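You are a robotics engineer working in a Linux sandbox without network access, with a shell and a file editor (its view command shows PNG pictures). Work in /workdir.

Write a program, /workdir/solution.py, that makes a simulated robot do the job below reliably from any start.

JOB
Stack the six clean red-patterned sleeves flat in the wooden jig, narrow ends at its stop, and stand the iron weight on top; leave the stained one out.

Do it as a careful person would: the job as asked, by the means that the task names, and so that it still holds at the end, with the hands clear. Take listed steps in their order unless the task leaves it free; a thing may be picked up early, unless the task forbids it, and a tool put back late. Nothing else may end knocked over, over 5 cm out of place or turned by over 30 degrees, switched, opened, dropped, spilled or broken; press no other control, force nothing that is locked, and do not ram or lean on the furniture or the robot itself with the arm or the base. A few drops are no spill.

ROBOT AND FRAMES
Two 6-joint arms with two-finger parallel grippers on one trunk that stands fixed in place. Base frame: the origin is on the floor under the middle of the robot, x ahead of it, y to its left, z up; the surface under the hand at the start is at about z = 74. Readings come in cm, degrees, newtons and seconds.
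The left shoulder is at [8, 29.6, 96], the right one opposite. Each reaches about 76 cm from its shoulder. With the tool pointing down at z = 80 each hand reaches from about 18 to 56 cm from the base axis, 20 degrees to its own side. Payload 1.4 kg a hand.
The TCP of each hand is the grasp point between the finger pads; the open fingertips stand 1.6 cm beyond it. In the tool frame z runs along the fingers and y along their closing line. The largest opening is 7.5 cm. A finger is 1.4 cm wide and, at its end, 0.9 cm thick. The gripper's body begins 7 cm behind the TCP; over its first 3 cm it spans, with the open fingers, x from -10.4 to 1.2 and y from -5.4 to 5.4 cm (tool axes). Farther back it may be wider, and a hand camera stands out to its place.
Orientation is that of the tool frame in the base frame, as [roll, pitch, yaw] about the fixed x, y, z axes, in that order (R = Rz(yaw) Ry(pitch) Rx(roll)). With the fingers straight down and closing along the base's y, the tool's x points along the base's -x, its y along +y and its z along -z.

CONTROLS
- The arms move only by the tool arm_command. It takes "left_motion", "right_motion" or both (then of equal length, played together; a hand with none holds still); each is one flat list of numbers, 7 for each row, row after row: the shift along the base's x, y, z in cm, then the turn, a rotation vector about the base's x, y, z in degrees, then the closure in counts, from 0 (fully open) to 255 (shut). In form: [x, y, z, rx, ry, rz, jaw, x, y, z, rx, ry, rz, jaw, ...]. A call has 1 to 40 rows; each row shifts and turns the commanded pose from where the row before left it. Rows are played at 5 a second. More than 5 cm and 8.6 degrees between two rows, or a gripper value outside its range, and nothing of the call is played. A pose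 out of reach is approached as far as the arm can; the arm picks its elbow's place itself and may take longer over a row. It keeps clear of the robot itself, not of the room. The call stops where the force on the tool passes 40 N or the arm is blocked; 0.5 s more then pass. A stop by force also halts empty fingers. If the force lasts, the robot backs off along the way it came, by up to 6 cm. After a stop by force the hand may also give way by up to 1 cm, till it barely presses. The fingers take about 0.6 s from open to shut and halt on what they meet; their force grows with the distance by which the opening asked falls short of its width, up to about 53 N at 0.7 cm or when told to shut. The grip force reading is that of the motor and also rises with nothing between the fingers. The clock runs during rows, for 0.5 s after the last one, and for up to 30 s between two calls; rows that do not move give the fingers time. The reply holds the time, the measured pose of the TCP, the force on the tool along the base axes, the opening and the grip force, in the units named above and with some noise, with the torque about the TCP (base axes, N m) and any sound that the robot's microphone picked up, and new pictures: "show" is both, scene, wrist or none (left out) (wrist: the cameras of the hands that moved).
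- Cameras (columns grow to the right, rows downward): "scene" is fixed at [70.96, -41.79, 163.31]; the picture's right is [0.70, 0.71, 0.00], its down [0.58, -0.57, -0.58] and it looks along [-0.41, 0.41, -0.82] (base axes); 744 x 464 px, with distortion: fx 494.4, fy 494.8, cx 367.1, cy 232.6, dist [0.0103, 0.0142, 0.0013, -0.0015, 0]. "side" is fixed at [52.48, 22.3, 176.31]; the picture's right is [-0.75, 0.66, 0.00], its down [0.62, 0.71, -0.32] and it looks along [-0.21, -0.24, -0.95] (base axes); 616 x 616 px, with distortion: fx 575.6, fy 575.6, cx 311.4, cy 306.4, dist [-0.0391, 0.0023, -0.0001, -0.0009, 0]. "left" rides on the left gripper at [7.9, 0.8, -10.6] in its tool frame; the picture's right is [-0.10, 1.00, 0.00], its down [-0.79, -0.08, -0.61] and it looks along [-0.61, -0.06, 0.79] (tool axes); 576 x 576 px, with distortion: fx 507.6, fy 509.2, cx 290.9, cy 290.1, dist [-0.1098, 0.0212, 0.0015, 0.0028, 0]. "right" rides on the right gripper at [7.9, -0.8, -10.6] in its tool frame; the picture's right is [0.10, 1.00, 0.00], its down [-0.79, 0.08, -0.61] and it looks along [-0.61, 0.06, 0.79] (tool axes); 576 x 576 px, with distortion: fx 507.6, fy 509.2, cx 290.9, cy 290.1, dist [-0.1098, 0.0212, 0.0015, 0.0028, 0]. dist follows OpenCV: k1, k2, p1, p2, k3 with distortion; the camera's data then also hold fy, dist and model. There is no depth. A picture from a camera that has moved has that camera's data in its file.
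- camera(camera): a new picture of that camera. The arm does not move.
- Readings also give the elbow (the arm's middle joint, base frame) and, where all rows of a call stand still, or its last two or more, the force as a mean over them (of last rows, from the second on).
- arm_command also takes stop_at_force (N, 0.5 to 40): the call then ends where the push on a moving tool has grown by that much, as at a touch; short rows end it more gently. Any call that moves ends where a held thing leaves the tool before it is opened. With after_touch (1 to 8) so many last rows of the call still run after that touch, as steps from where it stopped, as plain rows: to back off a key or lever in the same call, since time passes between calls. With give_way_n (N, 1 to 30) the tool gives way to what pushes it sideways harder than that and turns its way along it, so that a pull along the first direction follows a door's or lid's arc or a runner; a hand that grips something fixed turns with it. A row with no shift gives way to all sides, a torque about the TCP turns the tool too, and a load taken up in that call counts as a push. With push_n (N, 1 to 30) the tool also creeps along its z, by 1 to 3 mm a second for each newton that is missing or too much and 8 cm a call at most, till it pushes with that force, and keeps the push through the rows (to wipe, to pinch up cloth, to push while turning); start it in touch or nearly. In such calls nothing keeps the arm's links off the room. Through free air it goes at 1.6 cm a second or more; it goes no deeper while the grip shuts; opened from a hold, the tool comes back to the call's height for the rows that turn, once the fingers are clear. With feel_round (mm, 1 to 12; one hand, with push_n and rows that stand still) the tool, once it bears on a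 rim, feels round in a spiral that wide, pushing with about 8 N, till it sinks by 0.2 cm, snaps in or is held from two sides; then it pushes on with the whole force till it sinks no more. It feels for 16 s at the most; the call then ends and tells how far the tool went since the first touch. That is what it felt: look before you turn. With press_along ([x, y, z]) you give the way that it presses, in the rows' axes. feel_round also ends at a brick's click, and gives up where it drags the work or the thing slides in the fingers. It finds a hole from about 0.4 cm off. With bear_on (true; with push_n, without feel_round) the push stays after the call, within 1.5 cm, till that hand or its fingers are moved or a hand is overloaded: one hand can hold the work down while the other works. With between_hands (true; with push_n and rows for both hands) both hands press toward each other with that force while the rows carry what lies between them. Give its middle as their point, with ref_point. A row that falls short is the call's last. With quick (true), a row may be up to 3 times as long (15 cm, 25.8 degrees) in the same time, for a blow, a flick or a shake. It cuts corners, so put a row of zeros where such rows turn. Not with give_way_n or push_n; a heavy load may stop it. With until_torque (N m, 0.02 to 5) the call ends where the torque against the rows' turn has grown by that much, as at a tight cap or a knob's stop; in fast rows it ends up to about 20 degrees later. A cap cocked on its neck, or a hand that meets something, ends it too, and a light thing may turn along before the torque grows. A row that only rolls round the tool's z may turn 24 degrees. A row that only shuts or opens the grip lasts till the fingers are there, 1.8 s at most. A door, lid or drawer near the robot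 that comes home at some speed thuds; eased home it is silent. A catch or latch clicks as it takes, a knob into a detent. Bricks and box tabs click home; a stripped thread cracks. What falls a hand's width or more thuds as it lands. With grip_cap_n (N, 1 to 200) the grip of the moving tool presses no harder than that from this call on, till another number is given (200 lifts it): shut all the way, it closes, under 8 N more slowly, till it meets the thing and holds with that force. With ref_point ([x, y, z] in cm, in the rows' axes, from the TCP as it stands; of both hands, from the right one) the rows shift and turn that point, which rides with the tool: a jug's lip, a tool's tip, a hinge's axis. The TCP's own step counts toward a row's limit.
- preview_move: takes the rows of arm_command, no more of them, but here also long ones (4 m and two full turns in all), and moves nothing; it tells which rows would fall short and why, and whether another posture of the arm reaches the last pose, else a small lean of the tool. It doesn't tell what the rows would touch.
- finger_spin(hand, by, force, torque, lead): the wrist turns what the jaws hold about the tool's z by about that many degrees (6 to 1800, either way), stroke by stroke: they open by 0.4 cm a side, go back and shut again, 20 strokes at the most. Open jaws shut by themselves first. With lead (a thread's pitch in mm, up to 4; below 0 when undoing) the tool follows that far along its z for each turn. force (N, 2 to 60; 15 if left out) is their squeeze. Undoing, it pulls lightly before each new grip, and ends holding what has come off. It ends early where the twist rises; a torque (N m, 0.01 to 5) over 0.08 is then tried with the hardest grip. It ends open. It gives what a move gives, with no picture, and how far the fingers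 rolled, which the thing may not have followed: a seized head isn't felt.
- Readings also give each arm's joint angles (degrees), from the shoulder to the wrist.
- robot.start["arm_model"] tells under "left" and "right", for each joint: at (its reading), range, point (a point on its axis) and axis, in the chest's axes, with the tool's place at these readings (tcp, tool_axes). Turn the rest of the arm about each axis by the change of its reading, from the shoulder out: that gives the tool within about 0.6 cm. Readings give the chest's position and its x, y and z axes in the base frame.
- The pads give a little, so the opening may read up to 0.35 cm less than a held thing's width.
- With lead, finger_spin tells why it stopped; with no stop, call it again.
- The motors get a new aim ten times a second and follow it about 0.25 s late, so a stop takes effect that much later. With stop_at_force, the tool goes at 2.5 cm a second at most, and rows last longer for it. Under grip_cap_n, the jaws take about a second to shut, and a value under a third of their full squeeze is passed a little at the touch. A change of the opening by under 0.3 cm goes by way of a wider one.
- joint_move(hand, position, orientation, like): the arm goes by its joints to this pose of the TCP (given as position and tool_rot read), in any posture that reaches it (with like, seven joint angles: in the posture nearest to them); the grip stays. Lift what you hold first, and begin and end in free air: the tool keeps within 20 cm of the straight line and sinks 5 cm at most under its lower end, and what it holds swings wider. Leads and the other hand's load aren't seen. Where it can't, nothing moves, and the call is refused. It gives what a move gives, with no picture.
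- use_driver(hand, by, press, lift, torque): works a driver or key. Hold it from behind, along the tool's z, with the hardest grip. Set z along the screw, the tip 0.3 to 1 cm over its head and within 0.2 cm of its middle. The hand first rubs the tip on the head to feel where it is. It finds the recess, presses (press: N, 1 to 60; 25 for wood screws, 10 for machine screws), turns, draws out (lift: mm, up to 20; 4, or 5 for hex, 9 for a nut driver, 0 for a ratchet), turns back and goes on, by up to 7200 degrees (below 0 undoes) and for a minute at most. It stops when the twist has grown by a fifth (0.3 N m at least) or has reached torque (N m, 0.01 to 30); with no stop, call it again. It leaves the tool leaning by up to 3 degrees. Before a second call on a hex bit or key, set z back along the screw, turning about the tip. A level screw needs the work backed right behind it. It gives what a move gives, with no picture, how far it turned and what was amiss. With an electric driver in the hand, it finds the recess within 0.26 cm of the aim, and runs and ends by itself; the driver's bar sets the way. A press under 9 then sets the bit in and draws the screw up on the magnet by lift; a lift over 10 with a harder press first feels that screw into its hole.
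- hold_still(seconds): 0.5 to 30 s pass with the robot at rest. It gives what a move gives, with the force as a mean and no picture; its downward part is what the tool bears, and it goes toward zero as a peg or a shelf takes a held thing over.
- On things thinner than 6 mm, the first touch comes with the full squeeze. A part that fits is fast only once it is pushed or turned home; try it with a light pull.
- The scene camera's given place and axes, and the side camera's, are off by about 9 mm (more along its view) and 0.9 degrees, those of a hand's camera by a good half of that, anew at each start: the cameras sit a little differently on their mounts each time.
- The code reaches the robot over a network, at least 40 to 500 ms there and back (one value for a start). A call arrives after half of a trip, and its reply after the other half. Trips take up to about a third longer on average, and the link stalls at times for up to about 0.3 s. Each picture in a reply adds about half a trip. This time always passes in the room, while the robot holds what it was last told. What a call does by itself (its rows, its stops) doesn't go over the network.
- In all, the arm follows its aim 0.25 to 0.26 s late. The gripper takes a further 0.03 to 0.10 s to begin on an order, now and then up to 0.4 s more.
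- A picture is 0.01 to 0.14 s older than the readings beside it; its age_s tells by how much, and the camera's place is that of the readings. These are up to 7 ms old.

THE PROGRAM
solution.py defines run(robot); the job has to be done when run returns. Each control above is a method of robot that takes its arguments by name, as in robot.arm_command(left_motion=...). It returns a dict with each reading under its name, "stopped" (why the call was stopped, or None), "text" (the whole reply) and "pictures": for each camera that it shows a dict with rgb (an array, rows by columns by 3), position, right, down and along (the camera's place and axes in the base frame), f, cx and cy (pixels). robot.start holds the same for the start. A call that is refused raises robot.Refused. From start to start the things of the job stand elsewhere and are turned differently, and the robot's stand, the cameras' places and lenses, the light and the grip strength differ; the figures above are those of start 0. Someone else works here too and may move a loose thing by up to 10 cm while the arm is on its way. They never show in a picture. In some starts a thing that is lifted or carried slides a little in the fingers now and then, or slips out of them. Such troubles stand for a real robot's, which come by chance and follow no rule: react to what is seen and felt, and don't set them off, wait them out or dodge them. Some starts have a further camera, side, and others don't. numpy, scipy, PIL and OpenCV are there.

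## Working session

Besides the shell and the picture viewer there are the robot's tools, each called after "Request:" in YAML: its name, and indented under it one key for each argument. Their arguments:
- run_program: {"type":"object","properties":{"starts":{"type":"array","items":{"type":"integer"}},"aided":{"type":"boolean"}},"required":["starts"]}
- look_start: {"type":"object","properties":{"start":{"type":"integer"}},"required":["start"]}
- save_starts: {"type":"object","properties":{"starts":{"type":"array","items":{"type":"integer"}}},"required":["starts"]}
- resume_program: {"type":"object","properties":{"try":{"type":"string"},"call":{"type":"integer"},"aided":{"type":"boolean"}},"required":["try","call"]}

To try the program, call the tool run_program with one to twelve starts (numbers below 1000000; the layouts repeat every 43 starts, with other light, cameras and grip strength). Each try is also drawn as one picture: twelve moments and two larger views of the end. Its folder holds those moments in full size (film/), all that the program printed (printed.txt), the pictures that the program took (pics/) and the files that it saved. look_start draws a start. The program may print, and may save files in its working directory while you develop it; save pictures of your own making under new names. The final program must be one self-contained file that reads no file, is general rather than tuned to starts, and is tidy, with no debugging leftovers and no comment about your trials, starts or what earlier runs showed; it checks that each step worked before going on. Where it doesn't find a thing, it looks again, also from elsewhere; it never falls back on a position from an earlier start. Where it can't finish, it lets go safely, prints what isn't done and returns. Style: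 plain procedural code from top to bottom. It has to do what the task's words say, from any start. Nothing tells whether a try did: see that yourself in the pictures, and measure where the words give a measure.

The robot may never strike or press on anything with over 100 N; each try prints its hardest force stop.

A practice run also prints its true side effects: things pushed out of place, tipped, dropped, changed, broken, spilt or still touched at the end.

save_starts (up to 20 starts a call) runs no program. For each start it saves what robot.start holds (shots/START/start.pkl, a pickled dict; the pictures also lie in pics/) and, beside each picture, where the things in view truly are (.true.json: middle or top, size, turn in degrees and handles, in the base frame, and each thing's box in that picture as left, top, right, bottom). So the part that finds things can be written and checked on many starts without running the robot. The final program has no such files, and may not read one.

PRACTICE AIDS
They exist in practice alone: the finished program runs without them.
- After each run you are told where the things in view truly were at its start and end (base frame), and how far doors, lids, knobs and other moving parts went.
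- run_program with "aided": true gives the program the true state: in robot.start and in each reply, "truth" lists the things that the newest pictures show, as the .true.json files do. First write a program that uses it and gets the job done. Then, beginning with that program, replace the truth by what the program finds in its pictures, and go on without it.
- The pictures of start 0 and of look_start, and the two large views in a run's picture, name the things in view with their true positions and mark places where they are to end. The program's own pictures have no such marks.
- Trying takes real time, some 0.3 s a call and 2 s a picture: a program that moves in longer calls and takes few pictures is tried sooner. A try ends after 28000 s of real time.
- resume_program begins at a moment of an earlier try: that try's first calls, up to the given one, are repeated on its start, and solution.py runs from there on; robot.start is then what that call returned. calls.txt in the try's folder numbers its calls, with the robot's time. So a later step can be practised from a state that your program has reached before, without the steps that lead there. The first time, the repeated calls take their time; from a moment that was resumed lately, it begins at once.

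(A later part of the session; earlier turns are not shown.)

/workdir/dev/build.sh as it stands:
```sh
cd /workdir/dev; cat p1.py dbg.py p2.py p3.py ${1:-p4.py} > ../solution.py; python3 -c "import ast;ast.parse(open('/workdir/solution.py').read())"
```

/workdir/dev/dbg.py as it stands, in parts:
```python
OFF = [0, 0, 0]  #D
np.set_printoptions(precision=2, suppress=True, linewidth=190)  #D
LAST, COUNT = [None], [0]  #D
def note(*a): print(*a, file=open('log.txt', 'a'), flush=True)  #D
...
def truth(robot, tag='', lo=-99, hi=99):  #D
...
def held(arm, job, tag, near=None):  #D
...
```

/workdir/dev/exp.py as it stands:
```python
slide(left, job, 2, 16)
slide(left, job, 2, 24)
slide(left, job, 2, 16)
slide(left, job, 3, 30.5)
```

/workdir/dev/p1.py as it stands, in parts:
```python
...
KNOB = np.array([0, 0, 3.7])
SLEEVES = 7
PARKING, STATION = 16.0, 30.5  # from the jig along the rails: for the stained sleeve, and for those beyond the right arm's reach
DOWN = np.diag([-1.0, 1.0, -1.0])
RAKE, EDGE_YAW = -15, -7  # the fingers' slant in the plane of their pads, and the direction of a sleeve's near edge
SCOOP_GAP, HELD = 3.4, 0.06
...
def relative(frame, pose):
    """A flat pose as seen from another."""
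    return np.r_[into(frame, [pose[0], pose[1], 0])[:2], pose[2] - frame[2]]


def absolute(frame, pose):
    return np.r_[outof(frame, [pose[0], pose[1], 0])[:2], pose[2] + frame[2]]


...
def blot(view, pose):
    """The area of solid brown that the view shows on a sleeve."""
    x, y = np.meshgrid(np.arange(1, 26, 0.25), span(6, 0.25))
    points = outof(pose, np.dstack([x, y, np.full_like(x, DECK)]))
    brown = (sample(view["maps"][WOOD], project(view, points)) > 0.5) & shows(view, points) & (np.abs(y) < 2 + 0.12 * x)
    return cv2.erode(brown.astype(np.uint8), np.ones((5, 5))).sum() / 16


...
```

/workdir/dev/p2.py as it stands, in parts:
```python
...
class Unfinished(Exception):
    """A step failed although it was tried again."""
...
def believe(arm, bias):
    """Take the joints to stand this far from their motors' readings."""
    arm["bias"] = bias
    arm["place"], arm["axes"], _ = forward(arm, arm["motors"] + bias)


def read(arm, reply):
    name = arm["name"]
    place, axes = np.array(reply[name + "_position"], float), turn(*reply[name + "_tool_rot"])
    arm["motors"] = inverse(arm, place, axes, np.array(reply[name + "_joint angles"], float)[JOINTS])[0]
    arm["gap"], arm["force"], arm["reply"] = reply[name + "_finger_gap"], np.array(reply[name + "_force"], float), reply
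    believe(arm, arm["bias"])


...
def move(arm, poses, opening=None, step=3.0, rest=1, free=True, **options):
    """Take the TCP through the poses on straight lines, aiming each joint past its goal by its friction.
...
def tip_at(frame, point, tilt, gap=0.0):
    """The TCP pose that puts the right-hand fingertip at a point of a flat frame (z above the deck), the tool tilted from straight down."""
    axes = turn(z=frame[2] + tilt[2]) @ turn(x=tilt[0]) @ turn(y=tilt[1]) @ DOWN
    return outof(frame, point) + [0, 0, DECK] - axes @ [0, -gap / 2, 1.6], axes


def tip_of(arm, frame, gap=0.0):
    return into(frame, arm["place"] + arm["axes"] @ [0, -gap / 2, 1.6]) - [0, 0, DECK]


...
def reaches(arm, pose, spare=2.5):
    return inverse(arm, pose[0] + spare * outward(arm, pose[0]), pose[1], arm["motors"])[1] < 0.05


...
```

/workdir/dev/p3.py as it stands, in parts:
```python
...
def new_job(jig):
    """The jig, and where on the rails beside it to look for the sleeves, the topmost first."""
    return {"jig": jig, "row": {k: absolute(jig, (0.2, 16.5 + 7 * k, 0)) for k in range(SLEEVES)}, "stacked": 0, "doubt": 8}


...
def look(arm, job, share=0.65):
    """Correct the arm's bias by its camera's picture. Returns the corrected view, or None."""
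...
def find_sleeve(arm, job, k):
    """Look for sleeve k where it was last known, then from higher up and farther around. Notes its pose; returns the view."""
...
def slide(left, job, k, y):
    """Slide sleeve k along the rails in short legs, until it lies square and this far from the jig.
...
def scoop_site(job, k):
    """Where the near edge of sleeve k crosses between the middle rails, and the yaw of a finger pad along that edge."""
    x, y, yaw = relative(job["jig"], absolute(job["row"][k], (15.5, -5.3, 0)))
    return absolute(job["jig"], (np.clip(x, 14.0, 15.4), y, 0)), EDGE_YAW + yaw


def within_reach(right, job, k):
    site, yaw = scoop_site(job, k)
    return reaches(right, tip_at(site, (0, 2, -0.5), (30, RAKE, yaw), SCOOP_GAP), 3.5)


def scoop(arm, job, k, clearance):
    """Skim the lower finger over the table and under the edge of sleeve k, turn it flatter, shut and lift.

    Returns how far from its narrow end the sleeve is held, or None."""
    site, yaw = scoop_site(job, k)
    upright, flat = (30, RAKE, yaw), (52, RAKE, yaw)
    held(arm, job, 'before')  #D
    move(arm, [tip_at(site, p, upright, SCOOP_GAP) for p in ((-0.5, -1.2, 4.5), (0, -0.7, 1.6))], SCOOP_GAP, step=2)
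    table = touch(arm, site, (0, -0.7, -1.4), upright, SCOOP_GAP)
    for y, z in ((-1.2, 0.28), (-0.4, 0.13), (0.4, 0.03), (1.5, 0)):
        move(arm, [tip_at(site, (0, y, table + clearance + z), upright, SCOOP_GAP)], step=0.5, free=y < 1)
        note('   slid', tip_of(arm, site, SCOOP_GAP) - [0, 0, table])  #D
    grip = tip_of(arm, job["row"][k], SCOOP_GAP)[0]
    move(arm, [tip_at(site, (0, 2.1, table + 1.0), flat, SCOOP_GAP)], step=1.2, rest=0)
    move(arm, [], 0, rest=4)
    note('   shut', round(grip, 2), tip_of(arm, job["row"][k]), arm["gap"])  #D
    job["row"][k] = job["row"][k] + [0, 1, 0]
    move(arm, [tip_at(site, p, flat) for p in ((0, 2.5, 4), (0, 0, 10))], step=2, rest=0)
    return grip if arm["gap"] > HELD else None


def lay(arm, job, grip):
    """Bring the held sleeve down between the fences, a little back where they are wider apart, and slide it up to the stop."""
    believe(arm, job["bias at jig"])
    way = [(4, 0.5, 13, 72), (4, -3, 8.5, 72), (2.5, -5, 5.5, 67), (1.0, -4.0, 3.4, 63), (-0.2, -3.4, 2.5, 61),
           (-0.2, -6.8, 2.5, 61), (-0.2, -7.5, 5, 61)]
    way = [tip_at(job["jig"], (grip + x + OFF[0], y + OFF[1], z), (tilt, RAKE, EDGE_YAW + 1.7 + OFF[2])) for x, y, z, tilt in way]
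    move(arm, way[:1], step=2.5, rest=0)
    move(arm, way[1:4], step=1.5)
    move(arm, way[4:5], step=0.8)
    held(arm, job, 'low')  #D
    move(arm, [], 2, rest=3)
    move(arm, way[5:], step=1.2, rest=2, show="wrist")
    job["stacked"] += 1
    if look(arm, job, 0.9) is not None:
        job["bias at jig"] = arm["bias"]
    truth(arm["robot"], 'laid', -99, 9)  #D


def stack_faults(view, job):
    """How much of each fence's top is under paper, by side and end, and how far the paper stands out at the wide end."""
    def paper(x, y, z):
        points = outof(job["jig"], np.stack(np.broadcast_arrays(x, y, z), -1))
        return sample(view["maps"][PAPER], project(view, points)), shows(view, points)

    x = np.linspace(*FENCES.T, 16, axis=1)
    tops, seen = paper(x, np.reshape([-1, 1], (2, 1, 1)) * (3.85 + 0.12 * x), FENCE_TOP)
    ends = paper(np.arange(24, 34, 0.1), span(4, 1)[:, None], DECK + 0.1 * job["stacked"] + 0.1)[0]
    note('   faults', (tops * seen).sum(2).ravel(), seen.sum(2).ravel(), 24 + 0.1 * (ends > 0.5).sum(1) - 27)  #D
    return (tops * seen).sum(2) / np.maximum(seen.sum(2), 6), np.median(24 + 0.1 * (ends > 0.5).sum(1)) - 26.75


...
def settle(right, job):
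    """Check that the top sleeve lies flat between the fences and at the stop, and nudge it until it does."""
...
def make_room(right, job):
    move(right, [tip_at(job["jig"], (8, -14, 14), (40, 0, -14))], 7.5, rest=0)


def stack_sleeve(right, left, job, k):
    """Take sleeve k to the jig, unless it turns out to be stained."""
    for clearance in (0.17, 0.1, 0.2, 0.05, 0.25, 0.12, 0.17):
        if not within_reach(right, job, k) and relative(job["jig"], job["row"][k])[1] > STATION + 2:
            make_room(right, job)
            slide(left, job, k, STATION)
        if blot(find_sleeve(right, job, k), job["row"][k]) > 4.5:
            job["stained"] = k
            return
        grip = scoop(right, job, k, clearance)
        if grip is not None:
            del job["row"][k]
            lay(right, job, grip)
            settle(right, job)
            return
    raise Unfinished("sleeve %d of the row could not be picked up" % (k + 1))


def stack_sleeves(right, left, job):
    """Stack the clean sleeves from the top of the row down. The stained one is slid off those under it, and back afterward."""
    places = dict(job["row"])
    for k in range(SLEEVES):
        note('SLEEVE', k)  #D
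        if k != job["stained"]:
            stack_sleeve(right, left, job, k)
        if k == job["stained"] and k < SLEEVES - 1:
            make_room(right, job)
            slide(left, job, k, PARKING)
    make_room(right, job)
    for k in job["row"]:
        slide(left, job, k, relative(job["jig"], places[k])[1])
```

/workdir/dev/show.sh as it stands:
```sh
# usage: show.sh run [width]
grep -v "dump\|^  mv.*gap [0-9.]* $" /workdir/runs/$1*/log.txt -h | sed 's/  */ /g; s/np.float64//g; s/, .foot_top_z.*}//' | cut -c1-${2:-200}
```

```bash
cd /workdir; grep -v -E "dump|cam |mv " runs/045_start0/log.txt | sed 's/  */ /g; s/np.float64//g' | cut -c1-130
```

```text
 sleeve 2 [ 0.14 31.5 -3.32] [ 0.07 0.24 -0.1 -0.46 0.12 -0.17] 279 [1. 1.] blot 9.0625
 sleeve 2 [ 0.14 31.63 -3.37] [ 0.06 0.19 -0.11 -0.45 0.12 -0.15] 219 [1.01 1. ] blot 8.75
 drag [-0.32 -8.26 3.37] [11.32 -1.49 0. ] (0, -8, (-35.788283990986))
 touch [ 0.23 -0.08 0.44] -1.072165379807987
 short [-0.84 0.01 -0. ] [-5.3 5.7 7.9]
 short [-0.35 0.28 -0. ] [-3.7 5.4 6.2]
 short [-0.23 -0.08 -0. ] [-4.1 5.9 5.5]
 TRUE dragged s[-0.3 23.4 0.1] z0.1 [-0.1 37.7 -0.4] z0.1 [ 0.5 44.7 0.2] z0.1 [ 0.2 51.7 -0.4] z0.1 [-0.1 58.7 0.6] z0.1
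 sleeve 2 [-0.5 23.32 0.07] [ 0.06 0.13 -0.04 -0.33 0.18 -0.1 ] 293 [1. 1.01] blot 9.6875
 drag [-0.31 -7.32 -0.07] [11.65 -1.5 0. ] (0, -8, (-47.06837995986559))
 touch [ 0.2 -0.12 0.34] -1.072165379807987
 short [-0.78 0.51 -0. ] [-6.3 7. 6.2]
 short [-0.32 0.1 -0. ] [-5.3 7. 4.2]
 short [-0.2 -0.02 -0. ] [-4.9 6.8 4.2]
 TRUE dragged s[-0.5 15.5 3.7] z0.1 [-0.1 37.7 -0.4] z0.1 [ 0.5 44.7 0.2] z0.1 [ 0.2 51.7 -0.4] z0.1 [-0.1 58.7 0.6] z0.1
 sleeve 2 [-0.72 15.4 3.66] [ 0.01 -0.04 -0.02 0.04 0. 0.03] 311 [0.97 1.02] blot 11.6875
 sleeve 2 [-0.69 15.41 3.65] [ 0.03 -0.02 -0.03 -0.02 0.06 -0.01] 325 [0.94 1.02] blot 11.5625
 drag [ 0.32 8.59 -3.65] [11.87 1.49 0. ] (0, -8, (-47.34440037084586))
 touch [ 0.15 -0.18 0.22] -1.072165379807987
 short [-0.16 1.24 -0. ] [ 3.8 -5.9 3.3]
 short [-0.76 0.49 -0. ] [ 3.1 -6. 4. ]
 short [-0.55 0.31 -0. ] [ 4.1 -5.5 2.5]
 TRUE dragged s[-0.2 23.7 -0.9] z0.1 [-0.1 37.7 -0.4] z0.1 [ 0.5 44.7 0.2] z0.1 [ 0.2 51.7 -0.4] z0.1 [-0.1 58.7 0.6] z0.1
 sleeve 2 [-0.3 23.63 -0.94] [ 0.07 0.17 -0.08 -0.43 0.21 -0.11] 278 [1. 1.02] blot 10.75
 sleeve 2 [-0.29 23.62 -0.95] [ 0.07 0.2 -0.07 -0.48 0.23 -0.13] 290 [0.99 1.01] blot 8.9375
 drag [-0.41 -7.63 0.95] [11.57 -1.5 0. ] (0, -8, (-46.007510181242594))
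 touch [ 0.26 -0.21 0.32] -1.072165379807987
 short [-0.64 0.07 -0. ] [-5.3 6.8 5.6]
 short [-0.27 0.28 -0. ] [-5. 7.4 4.6]
 short [-0.15 0.06 -0. ] [-5.1 8.3 3.9]
 TRUE dragged s[-0.7 16.2 0. ] z0.1 [-0.1 37.7 -0.4] z0.1 [ 0.5 44.7 0.2] z0.1 [ 0.2 51.7 -0.4] z0.1 [-0.1 58.7 0.6] z0.1
 sleeve 2 [-0.88 16.16 -0.15] [ 0.02 -0.13 -0.04 0.19 0.04 0. ] 297 [0.96 1. ] blot 11.625
 sleeve 3 [-0.28 36.6 -0.68] [ 0.09 -0.13 -0.09 -0.7 0.22 -0.24] 161 [1.01 1. ] blot 0.0
 drag [-0.47 -6.1 0.68] [11.56 -1.5 0. ] (0, -8, (-30.220275669705984))
 touch [ 0.18 -0.09 0.4 ] -1.072165379807987
 short [-0.8 -0.15 -0. ] [-3.5 4.3 7.1]
 short [-0.64 0.06 -0. ] [-4. 5.4 7.5]
 short [-0.35 0.41 -0. ] [-3.8 4.9 6.7]
 TRUE dragged s[-0.7 16.2 0. ] z0.1 [-0. 31. 0.4] z0.1 [ 0.5 44.7 0. ] z0.1 [ 0.2 51.7 -0.5] z0.1 [-0.2 58.7 0.6] z0.1
 sleeve 3 [-0.24 30.74 0.4 ] [ 0.17 0.17 0.08 -0.29 0.91 -0.07] 125 [0.95 1.01] blot 0.0
```

```bash
cd /workdir; python3 - <<'E'
s=open('dev/p3.py').read()
old=s[s.index("def lay(arm"):s.index("def stack_faults")]
new='''def bring(arm, job, k, grip):
    """Carry sleeve k to above the jig. If it slips out before that, note where it must have fallen and return False."""
    believe(arm, job["bias at jig"])
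    here, above = tip_of(arm, job["jig"]), np.array([grip + 4, 0.5, 13])
    count = int(here[1] / 10) + 1
    for share in np.arange(1, count + 1) / count:
        move(arm, [tip_at(job["jig"], here + share * (above - here), (52 + 20 * share, RAKE, EDGE_YAW + 1.7))], step=2.5, rest=0)
        x, y, _ = tip_of(arm, job["jig"])
        if arm["gap"] <= HELD and y > 4:
            job["row"][k] = absolute(job["jig"], (x - grip, y + 6, 0))
            return False
    del job["row"][k]
    return True


def lay(arm, job, grip):
    """Bring the held sleeve down between the fences, a little back where they are wider apart, and slide it up to the stop."""
    way = [(4, -3, 8.5, 72), (2.5, -5, 5.5, 67), (1.0, -4.0, 3.4, 63), (-0.2, -3.4, 2.5, 61), (-0.2, -6.8, 2.5, 61), (-0.2, -7.5, 5, 61)]
    way = [tip_at(job["jig"], (grip + x, y, z), (tilt, RAKE, EDGE_YAW + 1.7)) for x, y, z, tilt in way]
    move(arm, way[:3], step=1.5)
    move(arm, way[3:4], step=0.8)
    held(arm, job, 'low %.2f' % arm['gap'])  #D
    move(arm, [], 2, rest=3)
    move(arm, way[4:], step=1.2, rest=2, show="wrist")
    job["stacked"] += 1
    if look(arm, job, 0.9) is not None:
        job["bias at jig"] = arm["bias"]
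    truth(arm["robot"], 'laid', -99, 9)  #D


'''
s=s.replace(old,new)
old=s[s.index("def stack_sleeve("):s.index("def stack_sleeves")]
new='''def awkward(right, job, k):
    """Whether sleeve k lies too far off, too much askew, or too near the jig or the stained sleeve to be scooped."""
    _, y, yaw = relative(job["jig"], absolute(job["row"][k], (14, 0, 0)))
    site, edge_yaw = scoop_site(job, k)
    far = y > STATION + 2.5 and not reaches(right, tip_at(site, (0, 2, -0.5), (30, RAKE, edge_yaw), SCOOP_GAP), 3.5)
    return far or abs(yaw) > 15 or y < (PARKING + 11.5 if min(job["row"]) < k else PARKING - 1.5)


def stack_sleeve(right, left, job, k):
    """Take sleeve k to the jig, unless it turns out to be stained."""
    for clearance in (0.17, 0.1, 0.2, 0.05, 0.25, 0.12, 0.17, 0.1):
        if awkward(right, job, k):
            make_room(right, job)
            slide(left, job, k, min(STATION, ROW[k]))
        if blot(find_sleeve(right, job, k), job["row"][k]) > 4.5:
            job["stained"] = k
            return
        grip = None if awkward(right, job, k) else scoop(right, job, k, clearance)
        if grip is not None and bring(right, job, k, grip):
            lay(right, job, grip)
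            settle(right, job)
            return
    raise Unfinished("sleeve %d of the row could not be picked up" % (k + 1))


'''
s=s.replace(old,new)
old=s[s.index("def within_reach"):s.index("def scoop(arm")]
s=s.replace(old,'')
s=s.replace('''{k: absolute(jig, (0.2, 16.5 + 7 * k, 0)) for k in range(SLEEVES)}''','''{k: absolute(jig, (0.2, y, 0)) for k, y in enumerate(ROW)}''')
old=s[s.index("def stack_sleeves"):]
new='''def stack_sleeves(right, left, job):
    """Stack the clean sleeves from the top of the row down. The stained one is slid off those under it, and back afterward."""
    for k in range(len(ROW)):
        note('SLEEVE', k)  #D
        if k != job["stained"]:
            stack_sleeve(right, left, job, k)
        if k == job["stained"] and k < len(ROW) - 1:
            make_room(right, job)
            slide(left, job, k, PARKING)
    make_room(right, job)
    for k in job["row"]:
        slide(left, job, k, ROW[k])
'''
s=s.replace(old,new)
open('dev/p3.py','w').write(s)
s=open('dev/p1.py').read()
s=s.replace("SLEEVES = 7\n","ROW = 16.5 + 7 * np.arange(7)  # from the jig along the rails: the overlapping sleeves, the topmost first\n")
s=s.replace("PARKING, STATION = 16.0, 30.5  # from the jig along the rails: for","PARKING, STATION = 16.0, 30.5  # likewise: places for")
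open('dev/p1.py','w').write(s)
s=open('dev/dbg.py').read()
s=s.replace("OFF = [0, 0, 0]  #D\n","")
open('dev/dbg.py','w').write(s)
E
grep -n "SLEEVES\|OFF" dev/p[1-4].py; sh dev/build.sh
```

```text
(no output)
```

Request:
run_program:
  starts: [0,11,13]
  aided: true

```text
start 0: the program ran to its end; ended at 547 s after 315 calls; force stops 1, the hardest at 40 N; side effects: none; picture: runs/046_start0/film.png
truly, at the start (base frame, cm): red-patterned sleeve middle [38.4, 39.2, 75.0]; red-patterned sleeve middle [38.7, 31.9, 75.0]; red-patterned sleeve middle [39.0, 25.1, 75.0]; red-patterned sleeve middle [38.4, 17.9, 75.0]; red-patterned sleeve middle [39.0, 4.0, 75.0]; red-patterned sleeve middle [38.4, -3.1, 75.0]; round iron weight middle [55.5, -6.5, 76.3], turned -180.0 degrees; red locking key middle [28.5, -37.0, 75.0], turned -83.0 degrees; red locking key middle [36.5, -37.0, 75.0], turned -98.0 degrees; steel printing frame middle [31.0, -54.5, 74.9], turned -90.0 degrees; spit picture block middle [47.8, -41.5, 75.2], turned -2.0 degrees; stained red-patterned sleeve middle [38.7, 11.2, 75.0]; letter r block middle [47.8, -48.0, 75.2], turned -96.0 degrees; letter a block middle [47.8, -35.0, 75.2], turned -87.0 degrees; letter o block middle [55.5, -40.5, 75.2], turned -85.0 degrees; letter a block middle [55.5, -46.1, 75.2], turned 88.0 degrees
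truly, at the end (base frame, cm): red-patterned sleeve middle [38.6, -19.6, 75.5]; red-patterned sleeve middle [38.5, -19.6, 75.5]; red-patterned sleeve middle [38.5, -19.5, 75.4]; red-patterned sleeve middle [38.5, -19.7, 75.3]; red-patterned sleeve middle [38.5, -19.9, 75.3]; red-patterned sleeve middle [38.8, -19.7, 75.2]; round iron weight middle [37.3, -19.7, 77.8], turned 173.0 degrees; red locking key middle [28.5, -37.0, 75.0], turned -83.0 degrees; red locking key middle [36.5, -37.0, 75.0], turned -98.0 degrees; steel printing frame middle [31.0, -54.5, 74.9], turned -90.0 degrees; stained red-patterned sleeve middle [38.8, 11.0, 75.0]; spit picture block middle [47.8, -41.5, 75.2], turned -2.0 degrees; letter r block middle [47.8, -48.0, 75.2], turned -96.0 degrees; letter a block middle [47.8, -35.0, 75.2], turned -87.0 degrees; letter o block middle [55.5, -40.5, 75.2], turned -85.0 degrees; letter a block middle [55.5, -46.1, 75.2], turned 88.0 degrees

start 11: the program ran to its end; ended at 463 s after 287 calls; force stops 0; side effects: stack weight is still touched; picture: runs/046_start11/film.png
truly, at the start (base frame, cm): red-patterned sleeve middle [43.4, 39.2, 75.0]; red-patterned sleeve middle [43.7, 31.9, 75.0]; red-patterned sleeve middle [44.0, 25.1, 75.0]; red-patterned sleeve middle [43.4, 17.9, 75.0]; red-patterned sleeve middle [44.0, 4.0, 75.0]; red-patterned sleeve middle [43.4, -3.1, 75.0]; round iron weight middle [70.1, -8.1, 76.3], turned -48.0 degrees; red locking key middle [33.5, -37.0, 75.0], turned -83.0 degrees; red locking key middle [41.5, -37.0, 75.0], turned -98.0 degrees; steel printing frame middle [36.0, -54.5, 74.9], turned -90.0 degrees; stained red-patterned sleeve middle [43.7, 11.2, 75.0]; spit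 picture block middle [52.8, -41.5, 75.2], turned -2.0 degrees; letter r block middle [52.8, -48.0, 75.2], turned -96.0 degrees; letter a block middle [52.8, -35.0, 75.2], turned -87.0 degrees; letter o block middle [60.5, -40.5, 75.2], turned -85.0 degrees; letter a block middle [60.5, -46.1, 75.2], turned 88.0 degrees
truly, at the end (base frame, cm): red-patterned sleeve middle [43.5, -19.5, 75.5]; red-patterned sleeve middle [43.5, -19.4, 75.5]; red-patterned sleeve middle [43.5, -19.6, 75.4]; red-patterned sleeve middle [43.5, -19.7, 75.3]; red-patterned sleeve middle [43.6, -19.5, 75.2]; round iron weight middle [26.0, -42.8, 97.1], turned -58.0 degrees; red locking key middle [33.5, -37.0, 75.0], turned -83.0 degrees; steel printing frame middle [36.0, -54.5, 74.9], turned -90.0 degrees; stained red-patterned sleeve middle [43.6, 10.4, 75.0]; red locking key middle [41.5, -37.0, 75.0], turned -98.0 degrees; spit picture block middle [52.8, -41.5, 75.2], turned -2.0 degrees; letter r block middle [52.8, -48.0, 75.2], turned -96.0 degrees; letter a block middle [52.8, -35.0, 75.2], turned -87.0 degrees; letter o block middle [60.5, -40.5, 75.2], turned -85.0 degrees; letter a block middle [60.5, -46.1, 75.2], turned 88.0 degrees; letter m block middle [60.5, -35.0, 75.2], turned -94.0 degrees
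Not done: the right arm is blocked

start 13: the program ran to its end; ended at 503 s after 313 calls; force stops 0; side effects: none; picture: runs/046_start13/film.png
truly, at the start (base frame, cm): red-patterned sleeve middle [43.4, 49.2, 75.0]; red-patterned sleeve middle [43.7, 41.9, 75.0]; red-patterned sleeve middle [44.0, 35.1, 75.0]; red-patterned sleeve middle [43.4, 27.9, 75.0]; red-patterned sleeve middle [44.0, 14.0, 75.0]; red-patterned sleeve middle [43.4, 6.9, 75.0]; round iron weight middle [64.6, 9.7, 76.3], turned 29.0 degrees; steel printing frame middle [36.0, -44.5, 74.9], turned -90.0 degrees; red locking key middle [33.5, -27.0, 75.0], turned -83.0 degrees; red locking key middle [41.5, -27.0, 75.0], turned -98.0 degrees; stained red-patterned sleeve middle [43.7, 21.2, 75.0]; letter r block middle [52.8, -38.0, 75.2], turned -96.0 degrees; spit picture block middle [52.8, -31.5, 75.2], turned -2.0 degrees; letter a block middle [52.8, -25.0, 75.2], turned -87.0 degrees; yellow spacing bar middle [38.5, -62.0, 74.6], turned 2.0 degrees; letter a block middle [60.5, -36.1, 75.2], turned 88.0 degrees
truly, at the end (base frame, cm): red-patterned sleeve middle [43.4, -9.9, 75.5]; red-patterned sleeve middle [43.7, -10.0, 75.5]; red-patterned sleeve middle [43.6, -10.0, 75.4]; red-patterned sleeve middle [43.6, -10.0, 75.4]; red-patterned sleeve middle [43.9, -10.0, 75.3]; red-patterned sleeve middle [43.5, -9.6, 75.2]; round iron weight middle [43.0, -10.0, 77.8], turned 1.0 degrees; steel printing frame middle [36.0, -44.5, 74.9], turned -90.0 degrees; red locking key middle [33.5, -27.0, 75.0], turned -83.0 degrees; red locking key middle [41.5, -27.0, 75.0], turned -98.0 degrees; stained red-patterned sleeve middle [43.3, 21.3, 75.0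]; letter r block middle [52.8, -38.0, 75.2], turned -96.0 degrees; spit picture block middle [52.8, -31.5, 75.2], turned -2.0 degrees; yellow spacing bar middle [38.5, -62.0, 74.6], turned 2.0 degrees; letter a block middle [52.8, -25.0, 75.2], turned -87.0 degrees; letter a block middle [60.5, -36.1, 75.2], turned 88.0 degrees
```

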